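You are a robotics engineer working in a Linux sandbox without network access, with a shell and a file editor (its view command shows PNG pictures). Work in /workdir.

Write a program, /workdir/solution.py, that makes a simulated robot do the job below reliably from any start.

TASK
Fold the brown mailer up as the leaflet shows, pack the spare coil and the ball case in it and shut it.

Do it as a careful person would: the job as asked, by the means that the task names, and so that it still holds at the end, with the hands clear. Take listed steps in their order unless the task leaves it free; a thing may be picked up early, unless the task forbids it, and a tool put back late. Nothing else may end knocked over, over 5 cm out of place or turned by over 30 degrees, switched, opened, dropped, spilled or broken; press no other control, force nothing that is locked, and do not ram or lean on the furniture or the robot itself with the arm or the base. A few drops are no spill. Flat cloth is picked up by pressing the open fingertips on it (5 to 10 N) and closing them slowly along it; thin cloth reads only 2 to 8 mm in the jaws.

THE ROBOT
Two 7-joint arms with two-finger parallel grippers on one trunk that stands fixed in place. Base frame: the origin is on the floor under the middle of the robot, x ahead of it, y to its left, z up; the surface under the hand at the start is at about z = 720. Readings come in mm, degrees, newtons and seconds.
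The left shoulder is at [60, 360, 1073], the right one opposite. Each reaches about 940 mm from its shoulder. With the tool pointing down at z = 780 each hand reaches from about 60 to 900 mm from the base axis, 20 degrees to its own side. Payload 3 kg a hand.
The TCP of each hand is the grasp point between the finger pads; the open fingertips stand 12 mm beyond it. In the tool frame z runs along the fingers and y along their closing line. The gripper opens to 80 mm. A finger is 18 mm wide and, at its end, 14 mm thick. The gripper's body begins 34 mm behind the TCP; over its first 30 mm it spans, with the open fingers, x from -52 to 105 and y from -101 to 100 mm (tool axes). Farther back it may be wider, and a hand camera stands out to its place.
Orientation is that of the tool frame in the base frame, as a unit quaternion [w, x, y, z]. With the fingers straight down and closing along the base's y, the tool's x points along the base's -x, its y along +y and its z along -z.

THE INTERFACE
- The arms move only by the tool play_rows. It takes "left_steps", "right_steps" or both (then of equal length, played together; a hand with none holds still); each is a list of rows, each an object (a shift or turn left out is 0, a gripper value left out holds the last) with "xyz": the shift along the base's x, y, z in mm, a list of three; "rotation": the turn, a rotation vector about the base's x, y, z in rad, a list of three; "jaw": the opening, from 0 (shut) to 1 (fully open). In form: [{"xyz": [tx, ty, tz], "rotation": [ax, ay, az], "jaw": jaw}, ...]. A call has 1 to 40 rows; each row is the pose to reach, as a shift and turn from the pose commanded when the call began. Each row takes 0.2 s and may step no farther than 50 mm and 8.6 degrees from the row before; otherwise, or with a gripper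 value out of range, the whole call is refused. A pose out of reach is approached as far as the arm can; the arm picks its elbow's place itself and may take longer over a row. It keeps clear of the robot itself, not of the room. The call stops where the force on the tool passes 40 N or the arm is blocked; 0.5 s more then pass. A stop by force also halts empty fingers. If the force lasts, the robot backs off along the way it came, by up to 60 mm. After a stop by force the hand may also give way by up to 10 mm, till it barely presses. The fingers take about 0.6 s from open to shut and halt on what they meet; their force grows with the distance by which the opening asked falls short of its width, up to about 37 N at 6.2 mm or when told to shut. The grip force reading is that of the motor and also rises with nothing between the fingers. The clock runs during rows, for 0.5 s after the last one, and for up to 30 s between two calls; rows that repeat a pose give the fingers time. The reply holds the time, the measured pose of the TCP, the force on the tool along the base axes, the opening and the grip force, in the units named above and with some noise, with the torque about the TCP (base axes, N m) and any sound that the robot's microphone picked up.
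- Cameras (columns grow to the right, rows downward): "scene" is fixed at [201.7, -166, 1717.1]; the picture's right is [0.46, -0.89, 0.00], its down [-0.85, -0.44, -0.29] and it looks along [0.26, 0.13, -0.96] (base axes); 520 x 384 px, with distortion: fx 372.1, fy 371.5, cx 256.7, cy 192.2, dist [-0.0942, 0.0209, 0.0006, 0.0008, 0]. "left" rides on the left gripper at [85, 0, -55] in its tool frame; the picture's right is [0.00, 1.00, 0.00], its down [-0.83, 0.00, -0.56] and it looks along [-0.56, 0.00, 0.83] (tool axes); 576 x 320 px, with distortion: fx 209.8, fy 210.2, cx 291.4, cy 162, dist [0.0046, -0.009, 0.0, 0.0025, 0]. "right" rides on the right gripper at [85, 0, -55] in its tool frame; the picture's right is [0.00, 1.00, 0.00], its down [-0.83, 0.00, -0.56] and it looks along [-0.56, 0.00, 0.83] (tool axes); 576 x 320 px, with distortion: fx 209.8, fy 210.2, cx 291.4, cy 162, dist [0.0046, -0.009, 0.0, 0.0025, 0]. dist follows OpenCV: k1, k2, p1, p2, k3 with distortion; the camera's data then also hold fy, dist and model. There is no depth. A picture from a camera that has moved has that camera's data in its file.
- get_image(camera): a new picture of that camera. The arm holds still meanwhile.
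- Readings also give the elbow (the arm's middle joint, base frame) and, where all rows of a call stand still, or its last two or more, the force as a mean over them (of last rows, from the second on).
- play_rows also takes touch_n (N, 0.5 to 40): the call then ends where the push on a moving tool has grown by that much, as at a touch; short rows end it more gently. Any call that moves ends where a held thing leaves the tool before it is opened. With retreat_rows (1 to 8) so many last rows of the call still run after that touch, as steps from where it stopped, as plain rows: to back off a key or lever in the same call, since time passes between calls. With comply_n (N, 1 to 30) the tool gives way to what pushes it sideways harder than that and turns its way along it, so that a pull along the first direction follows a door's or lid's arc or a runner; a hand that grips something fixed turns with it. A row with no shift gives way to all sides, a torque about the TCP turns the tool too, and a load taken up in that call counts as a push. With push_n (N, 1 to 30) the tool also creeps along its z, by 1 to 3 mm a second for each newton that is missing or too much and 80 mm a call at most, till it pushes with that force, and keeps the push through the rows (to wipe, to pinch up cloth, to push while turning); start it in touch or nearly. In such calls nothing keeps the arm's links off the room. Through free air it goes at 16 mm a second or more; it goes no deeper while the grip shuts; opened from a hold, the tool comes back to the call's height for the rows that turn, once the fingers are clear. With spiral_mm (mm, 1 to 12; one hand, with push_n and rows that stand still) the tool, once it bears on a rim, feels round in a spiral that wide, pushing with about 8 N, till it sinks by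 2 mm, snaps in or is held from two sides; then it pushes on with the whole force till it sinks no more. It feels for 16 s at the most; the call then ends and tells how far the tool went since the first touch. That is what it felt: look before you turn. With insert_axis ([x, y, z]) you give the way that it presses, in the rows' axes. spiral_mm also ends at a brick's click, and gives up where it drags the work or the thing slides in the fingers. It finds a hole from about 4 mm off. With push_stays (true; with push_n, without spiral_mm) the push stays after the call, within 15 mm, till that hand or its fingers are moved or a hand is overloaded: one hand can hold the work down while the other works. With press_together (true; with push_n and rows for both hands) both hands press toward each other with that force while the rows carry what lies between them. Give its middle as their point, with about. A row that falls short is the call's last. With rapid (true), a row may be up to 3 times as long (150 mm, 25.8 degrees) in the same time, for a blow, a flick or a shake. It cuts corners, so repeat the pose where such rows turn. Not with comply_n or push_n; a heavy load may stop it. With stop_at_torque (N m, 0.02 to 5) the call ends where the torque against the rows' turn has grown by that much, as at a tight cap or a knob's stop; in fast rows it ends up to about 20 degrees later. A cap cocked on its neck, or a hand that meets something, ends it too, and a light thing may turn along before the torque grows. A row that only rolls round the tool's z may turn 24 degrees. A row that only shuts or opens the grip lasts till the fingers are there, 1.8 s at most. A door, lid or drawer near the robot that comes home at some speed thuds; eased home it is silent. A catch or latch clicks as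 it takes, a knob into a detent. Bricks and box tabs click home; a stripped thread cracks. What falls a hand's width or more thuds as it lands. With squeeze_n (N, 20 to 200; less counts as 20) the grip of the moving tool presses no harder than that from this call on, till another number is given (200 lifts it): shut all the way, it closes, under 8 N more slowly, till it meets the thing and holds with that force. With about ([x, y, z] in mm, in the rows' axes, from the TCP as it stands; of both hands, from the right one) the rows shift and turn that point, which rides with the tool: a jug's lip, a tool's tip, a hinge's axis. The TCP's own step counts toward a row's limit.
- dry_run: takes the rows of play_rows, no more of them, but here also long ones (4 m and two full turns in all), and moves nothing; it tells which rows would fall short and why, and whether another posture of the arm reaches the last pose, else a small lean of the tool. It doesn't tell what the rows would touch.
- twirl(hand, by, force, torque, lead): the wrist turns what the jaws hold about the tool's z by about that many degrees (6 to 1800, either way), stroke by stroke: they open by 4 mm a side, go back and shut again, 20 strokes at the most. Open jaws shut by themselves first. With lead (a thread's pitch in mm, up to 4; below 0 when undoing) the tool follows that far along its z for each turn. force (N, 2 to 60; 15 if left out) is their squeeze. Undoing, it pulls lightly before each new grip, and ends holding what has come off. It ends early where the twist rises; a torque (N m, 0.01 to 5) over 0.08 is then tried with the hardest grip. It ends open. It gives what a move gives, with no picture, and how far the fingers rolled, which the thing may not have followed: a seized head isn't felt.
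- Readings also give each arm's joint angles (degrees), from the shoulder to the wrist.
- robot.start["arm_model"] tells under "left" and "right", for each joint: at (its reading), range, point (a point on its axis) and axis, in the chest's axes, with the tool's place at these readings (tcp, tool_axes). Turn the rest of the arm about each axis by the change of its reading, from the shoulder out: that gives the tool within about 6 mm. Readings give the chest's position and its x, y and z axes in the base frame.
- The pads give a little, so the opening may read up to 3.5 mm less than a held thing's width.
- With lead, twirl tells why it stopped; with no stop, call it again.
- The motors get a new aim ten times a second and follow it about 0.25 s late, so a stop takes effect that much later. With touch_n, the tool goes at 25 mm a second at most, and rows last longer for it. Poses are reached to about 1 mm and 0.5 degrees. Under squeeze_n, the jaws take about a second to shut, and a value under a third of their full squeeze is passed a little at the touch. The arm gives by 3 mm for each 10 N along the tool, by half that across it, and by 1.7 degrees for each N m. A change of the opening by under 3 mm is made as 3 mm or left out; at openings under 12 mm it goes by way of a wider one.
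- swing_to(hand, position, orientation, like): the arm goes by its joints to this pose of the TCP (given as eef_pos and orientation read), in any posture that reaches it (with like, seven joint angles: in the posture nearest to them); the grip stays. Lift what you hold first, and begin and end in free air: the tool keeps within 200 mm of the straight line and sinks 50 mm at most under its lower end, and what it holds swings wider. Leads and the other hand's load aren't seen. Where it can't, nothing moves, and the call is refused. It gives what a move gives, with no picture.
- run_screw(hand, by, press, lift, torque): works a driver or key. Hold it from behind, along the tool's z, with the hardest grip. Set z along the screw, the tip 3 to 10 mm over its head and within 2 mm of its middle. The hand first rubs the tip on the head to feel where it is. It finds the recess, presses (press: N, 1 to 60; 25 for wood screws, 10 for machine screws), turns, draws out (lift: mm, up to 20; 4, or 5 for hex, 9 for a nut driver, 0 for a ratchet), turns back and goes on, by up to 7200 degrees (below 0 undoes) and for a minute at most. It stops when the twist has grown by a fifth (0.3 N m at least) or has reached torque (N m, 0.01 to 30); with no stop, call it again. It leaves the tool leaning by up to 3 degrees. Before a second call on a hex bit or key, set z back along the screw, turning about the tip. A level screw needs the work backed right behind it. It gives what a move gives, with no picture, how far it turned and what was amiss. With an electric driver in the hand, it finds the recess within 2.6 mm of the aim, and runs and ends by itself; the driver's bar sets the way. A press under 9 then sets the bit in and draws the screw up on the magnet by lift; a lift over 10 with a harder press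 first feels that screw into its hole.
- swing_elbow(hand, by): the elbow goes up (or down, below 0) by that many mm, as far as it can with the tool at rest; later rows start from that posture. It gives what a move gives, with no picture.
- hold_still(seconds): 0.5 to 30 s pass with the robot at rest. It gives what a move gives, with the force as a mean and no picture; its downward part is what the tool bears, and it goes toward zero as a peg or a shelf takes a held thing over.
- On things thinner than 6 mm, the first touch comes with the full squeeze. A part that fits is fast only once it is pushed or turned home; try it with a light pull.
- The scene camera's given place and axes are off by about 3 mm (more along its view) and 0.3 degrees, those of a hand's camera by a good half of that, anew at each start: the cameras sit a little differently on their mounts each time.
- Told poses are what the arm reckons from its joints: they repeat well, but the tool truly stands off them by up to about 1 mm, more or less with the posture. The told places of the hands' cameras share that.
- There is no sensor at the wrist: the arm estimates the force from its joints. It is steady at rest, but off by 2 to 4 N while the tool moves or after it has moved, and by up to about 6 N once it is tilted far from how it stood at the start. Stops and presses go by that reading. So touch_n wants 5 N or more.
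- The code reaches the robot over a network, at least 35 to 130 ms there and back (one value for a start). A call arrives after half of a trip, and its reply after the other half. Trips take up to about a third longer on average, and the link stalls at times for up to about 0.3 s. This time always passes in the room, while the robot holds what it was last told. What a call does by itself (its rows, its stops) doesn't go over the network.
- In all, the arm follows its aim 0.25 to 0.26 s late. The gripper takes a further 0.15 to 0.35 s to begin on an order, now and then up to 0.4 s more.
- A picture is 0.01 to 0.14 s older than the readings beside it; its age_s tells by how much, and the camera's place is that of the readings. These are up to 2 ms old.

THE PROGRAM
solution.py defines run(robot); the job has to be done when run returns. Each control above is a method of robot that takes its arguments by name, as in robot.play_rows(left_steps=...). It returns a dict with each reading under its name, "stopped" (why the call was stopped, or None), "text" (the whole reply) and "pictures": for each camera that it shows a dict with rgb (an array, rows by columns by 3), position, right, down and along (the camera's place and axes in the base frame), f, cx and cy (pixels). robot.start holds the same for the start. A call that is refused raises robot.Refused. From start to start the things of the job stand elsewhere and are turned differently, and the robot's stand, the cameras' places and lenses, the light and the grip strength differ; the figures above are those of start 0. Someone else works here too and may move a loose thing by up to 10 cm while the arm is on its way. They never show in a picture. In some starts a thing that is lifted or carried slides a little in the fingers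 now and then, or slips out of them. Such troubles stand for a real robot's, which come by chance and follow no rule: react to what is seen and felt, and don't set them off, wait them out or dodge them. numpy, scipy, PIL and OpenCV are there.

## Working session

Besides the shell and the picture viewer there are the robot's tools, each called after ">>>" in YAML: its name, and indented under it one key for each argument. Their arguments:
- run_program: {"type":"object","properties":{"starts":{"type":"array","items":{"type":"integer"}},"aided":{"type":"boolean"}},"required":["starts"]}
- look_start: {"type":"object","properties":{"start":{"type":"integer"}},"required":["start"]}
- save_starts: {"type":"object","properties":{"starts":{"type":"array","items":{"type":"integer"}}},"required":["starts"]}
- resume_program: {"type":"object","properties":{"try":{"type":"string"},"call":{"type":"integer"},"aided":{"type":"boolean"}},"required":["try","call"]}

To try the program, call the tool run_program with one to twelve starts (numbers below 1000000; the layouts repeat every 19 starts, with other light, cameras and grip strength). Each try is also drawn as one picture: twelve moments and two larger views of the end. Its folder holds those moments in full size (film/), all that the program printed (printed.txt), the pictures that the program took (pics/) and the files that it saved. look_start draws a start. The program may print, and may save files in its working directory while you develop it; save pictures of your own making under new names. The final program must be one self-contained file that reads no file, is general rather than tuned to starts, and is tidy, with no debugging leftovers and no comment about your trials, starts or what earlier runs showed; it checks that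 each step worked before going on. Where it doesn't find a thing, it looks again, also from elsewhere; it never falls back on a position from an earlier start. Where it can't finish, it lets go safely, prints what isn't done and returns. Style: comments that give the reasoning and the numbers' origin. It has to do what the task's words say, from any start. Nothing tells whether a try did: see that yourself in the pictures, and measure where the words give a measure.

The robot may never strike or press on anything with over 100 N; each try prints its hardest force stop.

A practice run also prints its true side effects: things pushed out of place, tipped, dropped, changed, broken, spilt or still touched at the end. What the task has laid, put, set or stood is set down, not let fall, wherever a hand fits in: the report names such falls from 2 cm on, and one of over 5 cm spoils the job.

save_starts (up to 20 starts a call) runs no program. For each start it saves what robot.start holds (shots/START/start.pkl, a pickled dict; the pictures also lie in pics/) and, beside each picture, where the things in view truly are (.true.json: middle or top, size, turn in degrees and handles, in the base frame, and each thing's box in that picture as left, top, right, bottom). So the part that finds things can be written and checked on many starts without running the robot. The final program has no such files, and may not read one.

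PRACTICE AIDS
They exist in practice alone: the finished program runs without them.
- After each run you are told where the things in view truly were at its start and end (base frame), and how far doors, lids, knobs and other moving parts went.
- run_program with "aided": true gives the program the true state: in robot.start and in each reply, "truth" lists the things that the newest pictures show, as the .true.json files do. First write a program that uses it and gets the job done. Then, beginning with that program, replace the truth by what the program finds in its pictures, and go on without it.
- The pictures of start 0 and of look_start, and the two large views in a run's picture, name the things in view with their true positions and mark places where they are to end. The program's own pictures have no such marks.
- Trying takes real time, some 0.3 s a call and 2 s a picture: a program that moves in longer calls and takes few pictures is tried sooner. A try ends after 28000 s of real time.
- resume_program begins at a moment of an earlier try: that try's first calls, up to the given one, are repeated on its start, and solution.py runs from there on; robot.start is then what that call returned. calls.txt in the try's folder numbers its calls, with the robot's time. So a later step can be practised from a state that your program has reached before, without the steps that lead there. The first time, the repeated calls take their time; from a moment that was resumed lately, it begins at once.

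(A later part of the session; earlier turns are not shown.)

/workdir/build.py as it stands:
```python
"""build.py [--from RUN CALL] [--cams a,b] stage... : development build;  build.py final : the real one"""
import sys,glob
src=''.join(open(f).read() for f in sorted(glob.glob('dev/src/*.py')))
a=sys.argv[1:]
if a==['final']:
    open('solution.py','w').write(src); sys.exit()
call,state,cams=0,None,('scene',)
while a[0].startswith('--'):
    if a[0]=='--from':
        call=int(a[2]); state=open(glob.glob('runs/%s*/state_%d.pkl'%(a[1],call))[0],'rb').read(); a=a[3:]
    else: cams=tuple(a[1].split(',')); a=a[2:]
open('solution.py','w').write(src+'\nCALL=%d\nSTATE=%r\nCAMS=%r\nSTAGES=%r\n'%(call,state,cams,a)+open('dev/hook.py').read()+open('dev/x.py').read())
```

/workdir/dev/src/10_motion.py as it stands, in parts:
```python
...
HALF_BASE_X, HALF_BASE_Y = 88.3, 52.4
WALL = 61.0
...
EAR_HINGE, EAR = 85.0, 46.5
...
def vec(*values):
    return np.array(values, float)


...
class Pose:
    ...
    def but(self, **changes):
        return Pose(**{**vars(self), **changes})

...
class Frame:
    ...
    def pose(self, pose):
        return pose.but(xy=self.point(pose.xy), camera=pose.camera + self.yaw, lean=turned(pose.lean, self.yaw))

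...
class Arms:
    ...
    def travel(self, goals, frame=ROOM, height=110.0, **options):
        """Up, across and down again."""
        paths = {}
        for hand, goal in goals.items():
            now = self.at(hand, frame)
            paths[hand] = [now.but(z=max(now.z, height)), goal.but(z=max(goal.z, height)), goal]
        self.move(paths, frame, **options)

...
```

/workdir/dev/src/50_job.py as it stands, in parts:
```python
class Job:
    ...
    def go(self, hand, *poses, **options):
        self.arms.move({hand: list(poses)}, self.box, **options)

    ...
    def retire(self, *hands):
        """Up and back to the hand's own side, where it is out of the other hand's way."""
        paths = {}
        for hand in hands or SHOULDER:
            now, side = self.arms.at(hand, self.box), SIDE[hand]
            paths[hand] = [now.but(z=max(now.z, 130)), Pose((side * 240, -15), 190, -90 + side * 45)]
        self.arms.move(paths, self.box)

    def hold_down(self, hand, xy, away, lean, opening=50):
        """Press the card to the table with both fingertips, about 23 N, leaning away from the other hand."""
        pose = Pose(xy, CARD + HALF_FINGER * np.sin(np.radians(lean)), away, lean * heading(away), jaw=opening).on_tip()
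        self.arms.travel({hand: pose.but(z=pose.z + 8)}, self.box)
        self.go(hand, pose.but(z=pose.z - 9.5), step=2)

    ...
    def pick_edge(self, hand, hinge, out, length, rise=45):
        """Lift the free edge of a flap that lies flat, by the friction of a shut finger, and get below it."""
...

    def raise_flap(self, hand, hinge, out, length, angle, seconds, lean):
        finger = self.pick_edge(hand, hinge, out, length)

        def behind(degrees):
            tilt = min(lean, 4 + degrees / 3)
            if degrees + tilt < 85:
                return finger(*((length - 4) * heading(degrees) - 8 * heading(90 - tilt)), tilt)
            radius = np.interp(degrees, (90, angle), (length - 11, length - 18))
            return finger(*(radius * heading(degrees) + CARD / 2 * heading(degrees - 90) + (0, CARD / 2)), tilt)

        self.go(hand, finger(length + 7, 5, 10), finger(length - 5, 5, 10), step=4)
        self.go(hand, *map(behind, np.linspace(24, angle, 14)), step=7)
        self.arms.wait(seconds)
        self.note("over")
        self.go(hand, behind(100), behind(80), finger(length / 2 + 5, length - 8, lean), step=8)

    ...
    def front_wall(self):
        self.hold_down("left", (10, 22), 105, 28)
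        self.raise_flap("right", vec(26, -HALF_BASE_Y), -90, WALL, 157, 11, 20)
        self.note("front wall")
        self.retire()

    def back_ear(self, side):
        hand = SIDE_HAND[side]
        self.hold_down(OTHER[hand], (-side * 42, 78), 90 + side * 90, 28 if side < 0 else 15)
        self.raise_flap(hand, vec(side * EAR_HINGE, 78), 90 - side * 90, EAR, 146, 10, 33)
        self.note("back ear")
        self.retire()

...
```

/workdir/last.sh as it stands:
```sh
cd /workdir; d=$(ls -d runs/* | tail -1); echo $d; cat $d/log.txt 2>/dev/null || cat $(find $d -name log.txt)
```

```bash
cd /workdir && cat > dev/x.py <<'E'
def fw(job,xy,away,lean,x=26,pl=20):
    job.hold_down("left", xy, away, lean)
    job.raise_flap("right", vec(x, -HALF_BASE_Y), -90, WALL, 157, 11, pl)
    job.retire()
E
python3 dev/fake.py 480,540 25 -95 'fw(job,(10,42),105,18)' 'fw(job,(10,42),120,18)' 'fw(job,(10,42),105,22)' 'fw(job,(10,42),90,18)' 'fw(job,(10,60),105,15)' 'fw(job,(10,85),105,12)' 'fw(job,(0,42),120,18,26,28)'
```

```text
base x 480
fw(job,(10,42),105,18)       gap(-15, 'hub', 'l7', 13, 28) lim(19, 'r', 'q4', 15) elbowY-370 far+171 err0 t56
fw(job,(10,42),120,18)       gap(-18, 'hub', 'l7', 27, 26) lim(20, 'r', 'q4', 18) elbowY-477 far+163 err0 t55
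fw(job,(10,42),105,22)       gap(-5, 'hub', 'l6', 41, 28) lim(-45, 'r', 'q1', 41) elbowY-477 far+184 err0 t56
fw(job,(10,42),90,18)        gap(-17, 'hub', 'l6', 55, 27) lim(-79, 'r', 'q1', 55) elbowY-354 far+172 err0 t56
fw(job,(10,60),105,15)       gap(-11, 'hub', 'l7', 69, 26) lim(-120, 'r', 'q1', 71) elbowY-406 far+187 err0 t56
fw(job,(10,85),105,12)       gap(-2, 'hub', 'l7', 83, 28) lim(-159, 'r', 'q1', 85) elbowY-406 far+209 err0 t56
fw(job,(0,42),120,18,26,28)  gap(-15, 'hub', 'l7', 93, 12) lim(-226, 'r', 'q1', 98) elbowY-355 far+164 err27 t55
base x 540
fw(job,(10,42),105,18)       gap(-15, 'hub', 'l7', 13, 26) lim(28, 'r', 'q4', 15) elbowY-331 far+171 err0 t56
fw(job,(10,42),120,18)       gap(-19, 'hub', 'l7', 27, 26) lim(28, 'r', 'q4', 29) elbowY-327 far+163 err0 t55
fw(job,(10,42),105,22)       gap(3, 'hub', 'l7', 41, 26) lim(29, 'r', 'q4', 43) elbowY-321 far+184 err0 t56
fw(job,(10,42),90,18)        gap(-15, 'hub', 'l7', 55, 26) lim(29, 'r', 'q4', 57) elbowY-313 far+172 err0 t56
fw(job,(10,60),105,15)       gap(-12, 'hub', 'l7', 69, 26) lim(30, 'r', 'q4', 60) elbowY-299 far+187 err0 t56
fw(job,(10,85),105,12)       gap(-2, 'hub', 'l7', 83, 28) lim(30, 'r', 'q4', 85) elbowY-278 far+209 err0 t56
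fw(job,(0,42),120,18,26,28)  gap(-15, 'hub', 'l7', 93, 12) lim(29, 'r', 'q4', 99) elbowY-260 far+164 err0 t55
```

```bash
cd /workdir && python3 - <<'E'
s=open('dev/src/50_job.py').read()
s=s.replace('''    def raise_flap(self, hand, hinge, out, length, angle, seconds, lean):
        finger = self.pick_edge(hand, hinge, out, length)

''','''    def push_over(self, hand, finger, length, angle, seconds, lean):
''')
s=s.replace('''        self.hold_down("left", (10, 22), 105, 28)
        self.raise_flap("right", vec(26, -HALF_BASE_Y), -90, WALL, 157, 11, 20)
''','''        self.hold_down("left", (20, 92), 90, 12)
        finger = self.pick_edge("right", vec(26, -HALF_BASE_Y), -90, WALL)
        self.go("right", finger(WALL + 12, 15, 10))
        self.hold_down("left", (10, 30), 105, 28, height=35)
        self.push_over("right", finger, WALL, 157, 11, 22)
''')
s=s.replace('''        self.raise_flap(hand, vec(side * EAR_HINGE, 78), 90 - side * 90, EAR, 146, 10, 33)
''','''        finger = self.pick_edge(hand, vec(side * EAR_HINGE, 78), 90 - side * 90, EAR)
        self.push_over(hand, finger, EAR, 146, 10, 33)
''')
s=s.replace("lean, opening=50):","lean, opening=50, height=110):").replace("self.arms.travel({hand: pose.but(z=pose.z + 8)}, self.box)","self.arms.travel({hand: pose.but(z=pose.z + 8)}, self.box, height)")
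s=s.replace("28 if side < 0 else 15)","22 if side < 0 else 15)")
open('dev/src/50_job.py','w').write(s)
E
python3 dev/fake.py 510 25 -95 'job.front_wall()' 'job.back_ear(-1)'
L='true_frame(job,("left",))'; R='true_frame(job,("right",))'
python3 build.py --from 036 34 --cams left,right 'job.front_wall()' $L 'job.back_ear(-1)' $L 'job.back_ear(1)' $L 'job.front_ear(-1)' $L 'job.front_ear(1)' $L 'job.back_wall()' $L 'job.stand_back_wall()' $L 'job.raise_side(-1)' 'job.roll_side(-1)' 'job.drop_lid("right")' $R 'job.take_lid("left")' $R 'job.raise_side(1)' 'job.roll_side(1)' 'job.drop_lid("left")' $L
```

```text
base x 510
job.front_wall()             gap(8, 'plate', 'l7', 9, 12) lim(23, 'r', 'q4', 18) elbowY-343 far+216 err0 t60
job.back_ear(-1)             gap(19, 'hub', 'hub', 26, 12) lim(25, 'r', 'q4', 19) elbowY-345 far+197 err0 t47
```

>>> resume_program:
  try: "036_start7"
  call: 34
  aided: true

```text
start 7: the program ran to its end; ended at 99 s after 20 calls; force stops 0; side effects: spares back is still touched; picture: runs/049_start7/film.png
truly, at the start (base frame, mm): brown mailer middle [521.0, 25.0, 721.0], turned -95.0 degrees; spare coil middle [614.0, 223.0, 729.0], turned -171.0 degrees; brown mailer inside top [525.0, 25.0, 723.0], turned -95.0 degrees; ball case middle [662.0, -241.0, 729.0], turned -132.0 degrees; brown mailer left wall top middle [535.0, 177.0, 721.0], turned to 0.0 degrees (shut 90.0, open 0.0); brown mailer left inner wall middle [538.0, 210.0, 721.0], turned to 0.0 degrees (shut 90.0, open 0.0); brown mailer left outer wall middle [532.0, 144.0, 721.0], turned to -0.0 degrees (shut 90.0, open 0.0); brown mailer left back ear middle [612.0, 125.0, 721.0], turned to 0.0 degrees (shut 90.0, open 0.0); brown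 mailer left front ear middle [450.0, 140.0, 721.0], turned to -0.0 degrees (shut 90.0, open 0.0); brown mailer left lid wing middle [694.0, 109.0, 721.0], turned to 0.0 degrees (shut 90.0, open 0.0); brown mailer right inner wall middle [504.0, -160.0, 721.0], turned to 0.0 degrees (shut 90.0, open 0.0); brown mailer right wall top middle [507.0, -127.0, 721.0], turned to 0.0 degrees (shut 90.0, open 0.0); brown mailer back wall middle [604.0, 18.0, 721.0], turned to -0.0 degrees (shut 90.0, open 0.0); brown mailer right outer wall middle [510.0, -93.0, 721.0], turned to -0.0 degrees (shut 90.0, open 0.0); brown mailer front wall middle [439.0, 33.0, 721.0], turned to 0.0 degrees (shut 90.0, open 0.0); brown mailer right back ear middle [592.0, -90.0, 721.0], turned to 0.0 degrees (shut 90.0, open 0.0)
truly, at the end (base frame, mm): brown mailer middle [537.0, 24.0, 722.0], turned -95.0 degrees; spare coil middle [614.0, 223.0, 729.0], turned -171.0 degrees; brown mailer inside top [541.0, 24.0, 723.0], turned -95.0 degrees; ball case middle [662.0, -241.0, 729.0], turned -132.0 degrees; brown mailer back wall middle [620.0, 17.0, 721.0], turned to 0.1 degrees (shut 90.0, open 0.0); brown mailer front wall middle [455.0, 31.0, 722.0], turned to 0.1 degrees (shut 90.0, open 0.0); brown mailer lid middle [701.0, 10.0, 722.0], turned to 0.4 degrees (shut 90.0, open 0.0); brown mailer right back ear middle [609.0, -91.0, 722.0], turned to 0.7 degrees (shut 90.0, open 0.0); brown mailer right front ear middle [446.0, -76.0, 722.0], turned to 0.0 degrees (shut 90.0, open 0.0); brown mailer right lid wing middle [692.0, -89.0, 722.0], turned to 0.5 degrees (shut 90.0, open 0.0); brown mailer left back ear middle [628.0, 125.0, 722.0], turned to 1.2 degrees (shut 90.0, open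 0.0); brown mailer right outer wall middle [527.0, -94.0, 722.0], turned to 0.4 degrees (shut 90.0, open 0.0); brown mailer left lid wing middle [710.0, 109.0, 722.0], turned to 0.2 degrees (shut 90.0, open 0.0); brown mailer left front ear middle [465.0, 139.0, 722.0], turned to 0.0 degrees (shut 90.0, open 0.0); brown mailer right wall top middle [524.0, -128.0, 722.0], turned to -0.0 degrees (shut 90.0, open 0.0); brown mailer left outer wall middle [548.0, 143.0, 723.0], turned to 1.8 degrees (shut 90.0, open 0.0)
truly, parts that move: brown mailer left wall top turns from 90 (shut) to 0 (open) degrees: 0 at the start, 0 to 0.1 on the way, 0.1 at the end; brown mailer left inner wall turns from 90 (shut) to 0 (open) degrees: 0 at the start, 0 to 28.8 on the way, 28.8 at the end; brown mailer left outer wall turns from 90 (shut) to 0 (open) degrees: -0 at the start, -0 to 1.8 on the way, 1.8 at the end; brown mailer left back ear turns from 90 (shut) to 0 (open) degrees: 0 at the start, 0 to 1.2 on the way, 1.2 at the end; brown mailer left front ear turns from 90 (shut) to 0 (open) degrees: -0 at the start, -0 to -0 on the way, 0 at the end; brown mailer left lid wing turns from 90 (shut) to 0 (open) degrees: 0 at the start, 0 to 0.2 on the way, 0.2 at the end; brown mailer right inner wall turns from 90 (shut) to 0 (open) degrees: 0 at the start, 0 to 28.6 on the way, 28.6 at the end; brown mailer right wall top turns from 90 (shut) to 0 (open) degrees: 0 at the start, 0 to 0 on the way, -0 at the end
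```

```bash
cd /workdir && ./last.sh | grep -v -e true_frame -e 'ear:' | cut -c1-200
```

```text
runs/049_start7
45 t=85 loaded -5.5: box(1 5 0)  || l(20 98 17) e(0 7 10) F(1 12 12) w50 | r(25 -117 13) e(-1 -6 0) F(1 -19 4) w0 | 
49 t=95 lift: box(1 15 0) low=2 || l(20 97 17) e(0 6 10) F(-1 7 14) w50 | r(26 -94 53) e(0 0 0) F(0 0 0) w0 | 
TROUBLE the flap slipped off the finger
54 t=98 trouble: box(1 15 0) low=2 || l(20 97 17) e(0 3 10) F(-4 -1 18) w50 | r(26 -119 38) e(0 0 -1) F(-2 1 0) w0 | 
```

```bash
cd /workdir && ls && cat dev/src/10_motion.py
```

```text
a.png
build.py
dev
geo.py
last.sh
m1.png
m2.png
mont.py
pics
runs
shots
solution.py
start0
import re

import numpy as np
from scipy.spatial.transform import Rotation

TABLE = 720.0
SHOULDER = {"left": np.array([60.0, 360.0]), "right": np.array([60.0, -360.0])}
SIDE = {"left": -1, "right": 1}
SIDE_HAND = {-1: "left", 1: "right"}
OTHER = {"left": "right", "right": "left"}
TIP = 12.0          # the fingertips stand this far beyond the TCP
HALF_FINGER = 9.0   # half a finger's width
CARD = 2.8

HALF_BASE_X, HALF_BASE_Y = 88.3, 52.4
WALL = 61.0
LID = 102.0
TUCK = 54.0
EAR_HINGE, EAR = 85.0, 46.5
WALL_TOP = 6.6
INNER_WALL = 57.0


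def vec(*values):
    return np.array(values, float)


def heading(degrees):
    return vec(np.cos(np.radians(degrees)), np.sin(np.radians(degrees)))


def turned(v, degrees):
    c, s = heading(degrees)
    v = np.asarray(v, float)
    return np.stack([c * v[..., 0] - s * v[..., 1], s * v[..., 0] + c * v[..., 1]], -1)


def wrap(degrees, middle=0.0):
    return (degrees - middle + 180) % 360 - 180 + middle


class Trouble(Exception):
    """A step did not go as planned."""


class Pose:
    def __init__(self, xy, z, camera, lean=(0, 0), jaw=None):
        self.xy, self.z, self.camera = np.array(xy, float), float(z), float(camera)
        self.lean, self.jaw = np.array(lean, float), jaw

    @classmethod
    def of(cls, xy, z, rotation):
        up = -rotation.apply([0, 0, 1])
        angle = np.degrees(np.arccos(np.clip(up[2], -1, 1)))
        lean = up[:2] * angle / max(np.hypot(*up[:2]), 1e-9)
        side = (cls(xy, z, 0, lean).rotation().inv() * rotation).apply([1, 0, 0])
        return cls(xy, z, -np.degrees(np.arctan2(side[1], side[0])), lean)

    def but(self, **changes):
        return Pose(**{**vars(self), **changes})

    def position(self):
        return vec(*self.xy, TABLE + self.z)

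    def rotation(self):
        tilt = Rotation.from_rotvec(vec(-self.lean[1], self.lean[0], 0), degrees=True)
        return tilt * Rotation.from_euler("xz", [180, self.camera], degrees=True)

    def on_tip(self):
        """The pose that puts the fingertips, not the TCP, at this place."""
        back = -TIP * self.rotation().apply([0, 0, 1])
        return self.but(xy=self.xy + back[:2], z=self.z + back[2])

    def toward(self, other, part):
        return Pose(*(a + (b - a) * part for a, b in zip(
            (self.xy, self.z, self.camera, self.lean), (other.xy, other.z, other.camera, other.lean))), other.jaw)


class Frame:
    def __init__(self, xy=(0, 0), yaw=0.0):
        self.xy, self.yaw = np.array(xy, float), float(yaw)

    def point(self, xy):
        return self.xy + turned(xy, self.yaw)

    def local(self, xy):
        return turned(np.asarray(xy) - self.xy, -self.yaw)

    def pose(self, pose):
        return pose.but(xy=self.point(pose.xy), camera=pose.camera + self.yaw, lean=turned(pose.lean, self.yaw))

    def local_pose(self, pose):
        return pose.but(xy=self.local(pose.xy), camera=pose.camera - self.yaw, lean=turned(pose.lean, -self.yaw))


ROOM = Frame()


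class Arms:
    def __init__(self, robot):
        self.robot, self.reading = robot, robot.start
        self.aim = {hand: self.measured(hand) for hand in SHOULDER}
        self.jaw = {hand: None for hand in SHOULDER}
        self.clicks = 0

    def measured(self, hand, frame=ROOM):
        x, y, z = self.reading[hand + "_eef_pos"]
        rotation = Rotation.from_quat(np.roll(self.reading[hand + "_orientation"], -1))
        return frame.local_pose(self.in_range(hand, Pose.of((x, y), z - TABLE, rotation)))

    def width(self, hand):
        return self.reading[hand + "_gripper_width"]

    def at(self, hand, frame=ROOM):
        return frame.local_pose(self.aim[hand])

    def lag(self, hand, frame=ROOM):
        """How far the hand is held back from its aim: at about 2.3 N a millimetre, a finer gauge than the force reading."""
        return self.measured(hand, frame).position() - self.at(hand, frame).position()

    @staticmethod
    def in_range(hand, pose):
        dx, dy = pose.xy - SHOULDER[hand]
        return pose.but(camera=wrap(pose.camera, np.degrees(np.arctan2(dy, dx)) - SIDE[hand] * 135))

    def rows(self, paths, frame, step, turn):
        rows = {hand: [] for hand in paths}
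        now = {hand: self.aim[hand] for hand in paths}
        for i in range(max(map(len, paths.values()))):
            goal = {hand: self.in_range(hand, frame.pose(path[min(i, len(path) - 1)])) for hand, path in paths.items()}
            count = 1
            for hand in paths:
                a, b = now[hand], goal[hand]
                angle = np.hypot(b.camera - a.camera, np.linalg.norm(b.lean - a.lean))
                count = max(count, np.linalg.norm(b.position() - a.position()) / step, angle / turn)
            count = int(np.ceil(count - 1e-6))
            for hand in paths:
                rows[hand] += [now[hand].toward(goal[hand], k / count) for k in range(1, count + 1)]
            now = goal
        return rows

    def row(self, hand, pose):
        start = self.aim[hand]
        row = {"xyz": (pose.position() - start.position()).tolist(),
               "rotation": (pose.rotation() * start.rotation().inv()).as_rotvec().tolist()}
        # An order to shut that is given again makes shut fingers open for a moment, so only changes are sent.
        if pose.jaw not in (None, self.jaw[hand]):
            row["jaw"], self.jaw[hand] = pose.jaw / 80, pose.jaw
        return row

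    def move(self, paths, frame=ROOM, step=40.0, turn=8.0, knocks=2, yielding=False, **options):
        rows = self.rows(paths, frame, step, turn)
        while any(rows.values()):
            steps = {hand + "_steps": [self.row(hand, pose) for pose in rows[hand][:40]] for hand in rows}
            self.reading = self.robot.play_rows(**steps, **options)
            self.clicks += self.reading["text"].count("click")
            stop = self.reading["stopped"]
            if not stop and "out of reach" not in self.reading["text"]:
                for hand in rows:
                    self.aim[hand], rows[hand] = rows[hand][:40][-1].but(jaw=None), rows[hand][40:]
                continue
            # After a stop the robot takes the measured poses of both hands as its aims.
            resting = {hand: [self.aim[hand]] for hand in SHOULDER if hand not in rows}
            self.aim = {hand: self.measured(hand) for hand in SHOULDER}
            row = re.search(r"row (\d+).*(passed its limit%s)" % ("|left the tool" * yielding), stop or "")
            if not row or not knocks:
                raise Trouble(stop or "a hand could not reach its place")
            # A fingertip that chatters on something hard trips the limit too, so go on from just before the stop.
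            knocks -= 1
            if resting:
                self.move(resting, step=2, knocks=0)
            done = max(int(row.group(1)) - 2, 0)
            self.jaw.update(dict.fromkeys(rows))
            rows = self.rows({hand: rows[hand][done:] for hand in rows}, ROOM, step, turn)

    def wait(self, seconds):
        self.reading = self.robot.hold_still(seconds=seconds)
        self.clicks += self.reading["text"].count("click")

    def travel(self, goals, frame=ROOM, height=110.0, **options):
        """Up, across and down again."""
        paths = {}
        for hand, goal in goals.items():
            now = self.at(hand, frame)
            paths[hand] = [now.but(z=max(now.z, height)), goal.but(z=max(goal.z, height)), goal]
        self.move(paths, frame, **options)

    def grip(self, hand, jaw, **options):
        self.move({hand: [self.aim[hand].but(jaw=jaw)]}, **options)
        return self.width(hand)
```

```bash
cd /workdir && cat dev/src/50_job.py && cat dev/hook.py && cat build.py
```

```text
class Job:
    def __init__(self, robot):
        self.arms = Arms(robot)
        self.box = Frame()

    def go(self, hand, *poses, **options):
        self.arms.move({hand: list(poses)}, self.box, **options)

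    def note(self, *a):
        pass

    def retire(self, *hands):
        """Up and back to the hand's own side, where it is out of the other hand's way."""
        paths = {}
        for hand in hands or SHOULDER:
            now, side = self.arms.at(hand, self.box), SIDE[hand]
            paths[hand] = [now.but(z=max(now.z, 130)), Pose((side * 240, -15), 190, -90 + side * 45)]
        self.arms.move(paths, self.box)

    def hold_down(self, hand, xy, away, lean, opening=50, height=110):
        """Press the card to the table with both fingertips, about 23 N, leaning away from the other hand."""
        pose = Pose(xy, CARD + HALF_FINGER * np.sin(np.radians(lean)), away, lean * heading(away), jaw=opening).on_tip()
        self.arms.travel({hand: pose.but(z=pose.z + 8)}, self.box, height)
        self.go(hand, pose.but(z=pose.z - 9.5), step=2)

    def flap_finger(self, hinge, out, floor):
        def finger(reach, z, lean=0):
            """Where the hand is when the inner corner of its fingertip is at this place."""
            reach, z = vec(reach, z + floor - TIP) + HALF_FINGER * heading(-lean)
            return Pose(hinge + reach * heading(out), z, out, lean * heading(out)).on_tip()
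        return finger

    def pick_edge(self, hand, hinge, out, length, rise=45):
        """Lift the free edge of a flap that lies flat, by the friction of a shut finger, and get below it."""
        holder = OTHER[hand]
        hold = self.arms.at(holder, self.box)
        finger = self.flap_finger(hinge, out, TIP)
        self.arms.travel({hand: finger(length + 8, 5).but(jaw=0)}, self.box)
        self.go(hand, finger(length + 8, -1.5), step=0.8)
        floor = self.arms.measured(hand).z
        finger = self.flap_finger(hinge, out, floor)
        self.go(hand, finger(length + 8, 2), finger(length + 5, 0.7), step=3)
        reach, lag = length + 2, 0
        while lag < 6:
            reach -= np.clip(7 - lag, 1.5, 4)
            if reach < length - 20:
                raise Trouble("the flap's edge is not where it was seen")
            counter = hold.but(xy=hold.xy + (3 if lag > 1.3 else 0) * heading(out))
            self.arms.move({hand: [finger(reach, 0.7)], holder: [counter]}, self.box, step=1)
            lag = self.arms.lag(hand, self.box)[:2] @ heading(out)
        finger = self.flap_finger(hinge + (reach + lag - length) * heading(out), out, floor)
        self.note("loaded %.1f" % (reach + lag - length))
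        self.go(hand, *(finger(*((length - 7) * heading(a) + (0, 2))) for a in np.linspace(0, rise, 12)))
        self.arms.wait(5)
        self.note("lift")
        lifted = np.linalg.norm(self.arms.lag(hand)) > 2.5
        self.go(hand, finger(*((length - 5) * heading(rise * 0.7))), finger(*((length - 2) * heading(rise / 2))), step=4)
        self.arms.move({hand: [finger(*((length + 7) * heading(rise / 2)))], holder: [hold]}, self.box, step=3)
        if not lifted:
            raise Trouble("the flap slipped off the finger")
        return finger

    def push_over(self, hand, finger, length, angle, seconds, lean):
        def behind(degrees):
            tilt = min(lean, 4 + degrees / 3)
            if degrees + tilt < 85:
                return finger(*((length - 4) * heading(degrees) - 8 * heading(90 - tilt)), tilt)
            radius = np.interp(degrees, (90, angle), (length - 11, length - 18))
            return finger(*(radius * heading(degrees) + CARD / 2 * heading(degrees - 90) + (0, CARD / 2)), tilt)

        self.go(hand, finger(length + 7, 5, 10), finger(length - 5, 5, 10), step=4)
        self.go(hand, *map(behind, np.linspace(24, angle, 14)), step=7)
        self.arms.wait(seconds)
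        self.note("over")
        self.go(hand, behind(100), behind(80), finger(length / 2 + 5, length - 8, lean), step=8)

    def loosen_side(self, side):
        hand, out = SIDE_HAND[side], 90 - side * 90
        self.hold_down(OTHER[hand], (-side * 35, 0), out + 180, 12)
        self.pick_edge(hand, vec(side * (HALF_BASE_X + WALL + WALL_TOP / 2), 0), out, INNER_WALL + WALL_TOP / 2 + 2, 55)
        self.retire()

    def front_wall(self):
        self.hold_down("left", (20, 92), 90, 12)
        finger = self.pick_edge("right", vec(26, -HALF_BASE_Y), -90, WALL)
        self.go("right", finger(WALL + 12, 15, 10))
        self.hold_down("left", (10, 30), 105, 28, height=35)
        self.push_over("right", finger, WALL, 157, 11, 22)
        self.note("front wall")
        self.retire()

    def back_ear(self, side):
        hand = SIDE_HAND[side]
        self.hold_down(OTHER[hand], (-side * 42, 78), 90 + side * 90, 22 if side < 0 else 15)
        finger = self.pick_edge(hand, vec(side * EAR_HINGE, 78), 90 - side * 90, EAR)
        self.push_over(hand, finger, EAR, 146, 10, 33)
        self.note("back ear")
        self.retire()

    def front_ear(self, side):
        hand = SIDE_HAND[side]

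        def pinch(degrees):
            along = 90 - side * (90 - degrees)
            return Pose(vec(side * EAR_HINGE, -HALF_BASE_Y) + 36 * heading(along), 40, along + 180)

        self.hold_down(OTHER[hand], (-side * 140, 25), 90 + side * 90, 15)
        self.arms.travel({hand: pinch(15).but(xy=pinch(0).xy - (0, 5), jaw=60)}, self.box)
        self.go(hand, pinch(15))
        self.arms.grip(hand, 0, squeeze_n=20)
        self.go(hand, *(pinch(a) for a in np.linspace(15, 140, 18)))
        self.arms.wait(9)
        self.note("over")
        self.go(hand, *(pinch(a) for a in np.linspace(140, 84, 8)))
        self.arms.grip(hand, 25)
        self.go(hand, pinch(84).but(z=110))
        self.note("front ear")
        self.retire()

    def on_back_wall(self, x, along, off, degrees):
        """A point that rides on the back wall and the lid: so far from the wall's crease and off its inner face."""
        y, z = vec(HALF_BASE_Y, CARD / 2) + turned((along, off), degrees)
        return (x, y), z

    def lid_grip(self, hand, degrees, along=194, back=0, x=48):
        side = SIDE[hand]
        xy, z = self.on_back_wall(side * x, along, 0, degrees)
        rotation = Rotation.from_euler("x", degrees - back - 90, degrees=True) * Pose(xy, z, 90 - side * 90, (side * 38, 0)).rotation()
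        return Pose.of(xy, z, rotation)

    def back_wall(self):
        def crank(degrees, off=30):
            return Pose(*self.on_back_wall(-EAR_HINGE - 2, 36, off, degrees), 90, (0, 33 - degrees))

        self.arms.travel({"left": crank(0, 70).but(jaw=40)}, self.box)
        self.go("left", crank(0), step=15)
        self.arms.grip("left", 0, squeeze_n=200)
        self.go("left", *map(crank, np.linspace(0, 60, 21)))
        grip = self.lid_grip("right", 56, 192)
        back = -50 * grip.rotation().apply([0, 0, 1])
        self.arms.travel({"right": grip.but(xy=grip.xy + back[:2], z=grip.z + back[2], jaw=80)}, self.box, height=200)
        self.go("right", grip, step=15)
        self.arms.grip("right", 0, squeeze_n=200)
        self.note("lid pinched")
        self.go("left", *map(crank, np.linspace(60, 52, 5)))
        self.arms.grip("left", 30)
        self.go("left", crank(52).but(xy=(-95, 20), z=95), Pose((-200, -15), 130, -135))
        self.go("right", grip.but(z=grip.z - 8), step=2)
        self.note("let go")

    def stand_back_wall(self):
        self.hold_down("left", (-135, 0), 180, 25)
        self.note("held")
        for a in (66, 76, 86):
            self.go("right", *(self.lid_grip("right", b, 194, 2) for b in np.linspace(a - 6, a, 8)), step=4)
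        self.go("right", self.lid_grip("right", 94, 193, 4), step=2)
        self.go("right", self.lid_grip("right", 94, 188, 4), step=1)
        self.retire("left")
        self.note("alone")

    def straddle(self, side, out, z, lean, opening):
        """The outer pad's tip is out from the side wall's crease and z above the table."""
        q, z = vec(out, z) + opening / 2 * heading(180 - lean)
        return Pose((side * (HALF_BASE_X + q), -15), z, -90, (side * lean, 0), jaw=opening).on_tip()

    def raise_side(self, side):
        hand, root = SIDE_HAND[side], WALL + WALL_TOP / 2

        def scoop(degrees, below, opening):
            reach, z = (INNER_WALL + 2) * heading(degrees)
            return self.straddle(side, root + reach + (degrees > 60) * below / np.tan(np.radians(degrees)) * -1, z - below, (90 - degrees) / 6, opening)

        def pinch(outer, inner):
            reach, z = WALL * heading(outer) + WALL_TOP * heading((outer + inner) / 2) + 40 * heading(inner)
            return Pose((side * (HALF_BASE_X + reach), -15), z, -90, (side * (90 - inner), 0))

        self.arms.travel({hand: self.straddle(side, root + INNER_WALL + 14, 8, 12, 70)}, self.box)
        self.go(hand, *(scoop(*a) for a in ((20, 12, 70), (35, 12, 60), (50, 13, 50), (65, 17, 40), (80, 24, 28), (90, 29, 16))), step=6)
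        self.arms.move({hand: [pinch(0, 90).but(jaw=0)]}, self.box, squeeze_n=200)
        self.arms.wait(0.5)
        self.go(hand, *(pinch(a, 90 + a / 4) for a in np.linspace(5, 88, 17)), step=6)
        self.arms.wait(6)
        self.note("raised")
        self.go(hand, *(pinch(a, 90 + a / 4) for a in np.linspace(80, 45, 5)), step=10)
        self.arms.grip(hand, 50)
        now = self.arms.at(hand, self.box)
        self.go(hand, now.but(z=now.z + 45), self.straddle(side, 115, 115, 33, 45))
        self.note("side")

    def roll_side(self, side):
        hand = SIDE_HAND[side]
        path = ((115, 60, 33, 45), (50, 46, 33, 45), (1.4, 46, 33, 45), (1.4, 44, 16, 42), (1.4, 42, 0, 36), (1.4, 32, 0, 30), (1.4, 26, 0, 24))
        self.go(hand, *(self.straddle(side, *a) for a in path), step=6, turn=4, yielding=True)
        astride = self.straddle(side, 1.4, 26, 0, 9.4)
        self.go(hand, astride.but(jaw=8), step=2, yielding=True)
        self.arms.wait(0.5)
        self.note("narrow")
        astride, clicks = astride.but(jaw=None), self.arms.clicks
        for _ in range(12):
            self.go(hand, astride.but(z=self.arms.measured(hand).z - 11), step=0.8, yielding=True)
            self.arms.wait(3)
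            self.note("press")
            if self.arms.clicks >= clicks + 2:
                break
        self.arms.wait(5)
        self.go(hand, astride.but(z=self.arms.measured(hand).z), step=3, yielding=True)
        self.arms.grip(hand, 30)
        self.go(hand, astride.but(z=90), Pose((side * 200, -15), 110, -90))
        self.retire(hand)
        self.note("rolled")

    def take_lid(self, hand, x=48):
        grip = self.lid_grip(hand, 90, 192, x=x)
        back = -45 * grip.rotation().apply([0, 0, 1])
        self.arms.travel({hand: grip.but(xy=grip.xy + back[:2], z=grip.z + back[2], jaw=70)}, self.box, height=230)
        self.go(hand, grip, step=15)
        self.arms.grip(hand, 0, squeeze_n=200)
        self.go(hand, grip.but(z=grip.z - 5), step=1)
        self.note("lid taken")

    def drop_lid(self, hand):
        now = self.arms.measured(hand, self.box)
        self.go(hand, now, step=2)
        self.arms.grip(hand, 50)
        back = -50 * now.rotation().apply([0, 0, 1])
        self.go(hand, now.but(xy=now.xy + back[:2], z=now.z + back[2]), step=15)
        self.retire(hand)
        self.note("lid free")

import pickle, os
LOG = open('log.txt', 'w')
np.set_printoptions(precision=1, suppress=True, linewidth=200)
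def log(*a):
    LOG.write(' '.join(str(x) for x in a) + '\n'); LOG.flush()
class Proxy:
    def __init__(s, robot, n):
        s.r, s.n, s.start, s.Refused, s.T, s.rec = robot, n, robot.start, robot.Refused, {}, []
        s.seen(robot.start)
    def seen(s, r):
        t = r.get('truth'); s.new = {}
        if t:
            for x in (t['things'] if isinstance(t, dict) else t): s.new[x['name'].replace('brown mailer ', '')] = x
        s.T.update(s.new)
    def __getattr__(s, k):
        def f(**kw):
            r = getattr(s.r, k)(**kw); s.n += 1; s.seen(r); s.last = r
            if k == 'play_rows':
                s.rec.append((s.n, kw, {h: r[h + '_joint angles'] for h in SHOULDER}, {h: (r[h + '_eef_pos'], r[h + '_orientation']) for h in SHOULDER}))
                extra = [l for l in r['text'].split('\n') if not l.startswith(('left_', 'right_', 'chest', 'clock', 'left joints', 'right joints', 'truth', 'stops so far'))]
                if extra: log('   !', s.n, [e.split(' (the readings')[0][:200] for e in extra])
            return r
        return f
def ini(k): return ''.join(w[0] for w in k.split())
def note(self, tag='', cams=None):
    p = self.arms.robot; T = {}
    for c in cams or CAMS:
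        r = p.get_image(camera=c); T.update(p.new)
    m = T.get('brown mailer'); r = self.arms.reading
    s = '%d t=%.0f %s:' % (p.n, r['clock'], tag)
    if m: s += ' box(%.0f %.0f %.0f)%s' % (*self.box.local(m['centre'][:2]), wrap(m['yaw'] - self.box.yaw), ' z%.0f tilt%s' % (m['centre'][2] - 721, m['tilt']) if m['tilt'] or m['centre'][2] > 722.5 else '')
    s += ' ' + ' '.join('%s=%.0f' % (ini(k), v['now']) for k, v in sorted(T.items()) if 'now' in v and abs(v['now']) > 1.5) + ' || '
    for h in SHOULDER:
        a, b = self.arms.measured(h, self.box), self.arms.at(h, self.box); F = np.array(r[h + '_wrist_force']); q = r[h + '_joint angles']
        s += '%s(%.0f %.0f %.0f) e(%.0f %.0f %.0f) F(%.0f %.0f %.0f) w%.0f | ' % (h[0], *a.xy, a.z, *(a.position() - b.position()), *turned(F[:2], -self.box.yaw), F[2], r[h + '_gripper_width'])
    log(s.replace('-0 ','0 ').replace('-0)','0)'))
Job.note = note
def true_frame(job, cams=('scene',)):
    p = job.arms.robot
    for c in cams: p.get_image(camera=c)
    m = p.T['brown mailer']; job.box = Frame(m['centre'][:2], m['yaw'])
def run(robot):
    p = Proxy(robot, CALL); job = Job(p)
    if STATE:
        st = pickle.loads(STATE)
        job.arms.aim = {h: Pose(**v) for h, v in st.pop('aim').items()}; job.box = Frame(**st.pop('box')); job.arms.jaw = st.pop('jaw'); vars(job).update(st)
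    try:
        for stage in STAGES:
            exec(stage, globals(), {'job': job, 'p': p})
            st = {k: v for k, v in vars(job).items() if k != 'arms'}
            st['box'] = vars(job.box); st['jaw'] = job.arms.jaw; st['aim'] = {h: vars(v) for h, v in job.arms.aim.items()}
            pickle.dump(st, open('state_%d.pkl' % p.n, 'wb')); log('== call', p.n, 'after', stage)
    except Trouble as e:
        log('TROUBLE', e); job.note('trouble', ('scene', 'left', 'right'))
    finally:
        pickle.dump(p.rec, open('rec.pkl', 'wb'))
def brief(job, h, tag=''):
    a, b = job.arms.measured(h, job.box), job.arms.at(h, job.box); r = job.arms.reading; F = np.array(r[h + '_wrist_force'])
    log(job.arms.robot.n, tag, 'cmd', np.r_[b.xy, b.z], 'is', np.r_[a.xy, a.z], 'F', np.r_[turned(F[:2], -job.box.yaw), F[2]], 'w', r[h + '_gripper_width'], 'T', np.array(r[h + '_torque']).round(2).tolist())
"""build.py [--from RUN CALL] [--cams a,b] stage... : development build;  build.py final : the real one"""
import sys,glob
src=''.join(open(f).read() for f in sorted(glob.glob('dev/src/*.py')))
a=sys.argv[1:]
if a==['final']:
    open('solution.py','w').write(src); sys.exit()
call,state,cams=0,None,('scene',)
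while a[0].startswith('--'):
    if a[0]=='--from':
        call=int(a[2]); state=open(glob.glob('runs/%s*/state_%d.pkl'%(a[1],call))[0],'rb').read(); a=a[3:]
    else: cams=tuple(a[1].split(',')); a=a[2:]
open('solution.py','w').write(src+'\nCALL=%d\nSTATE=%r\nCAMS=%r\nSTAGES=%r\n'%(call,state,cams,a)+open('dev/hook.py').read()+open('dev/x.py').read())
```

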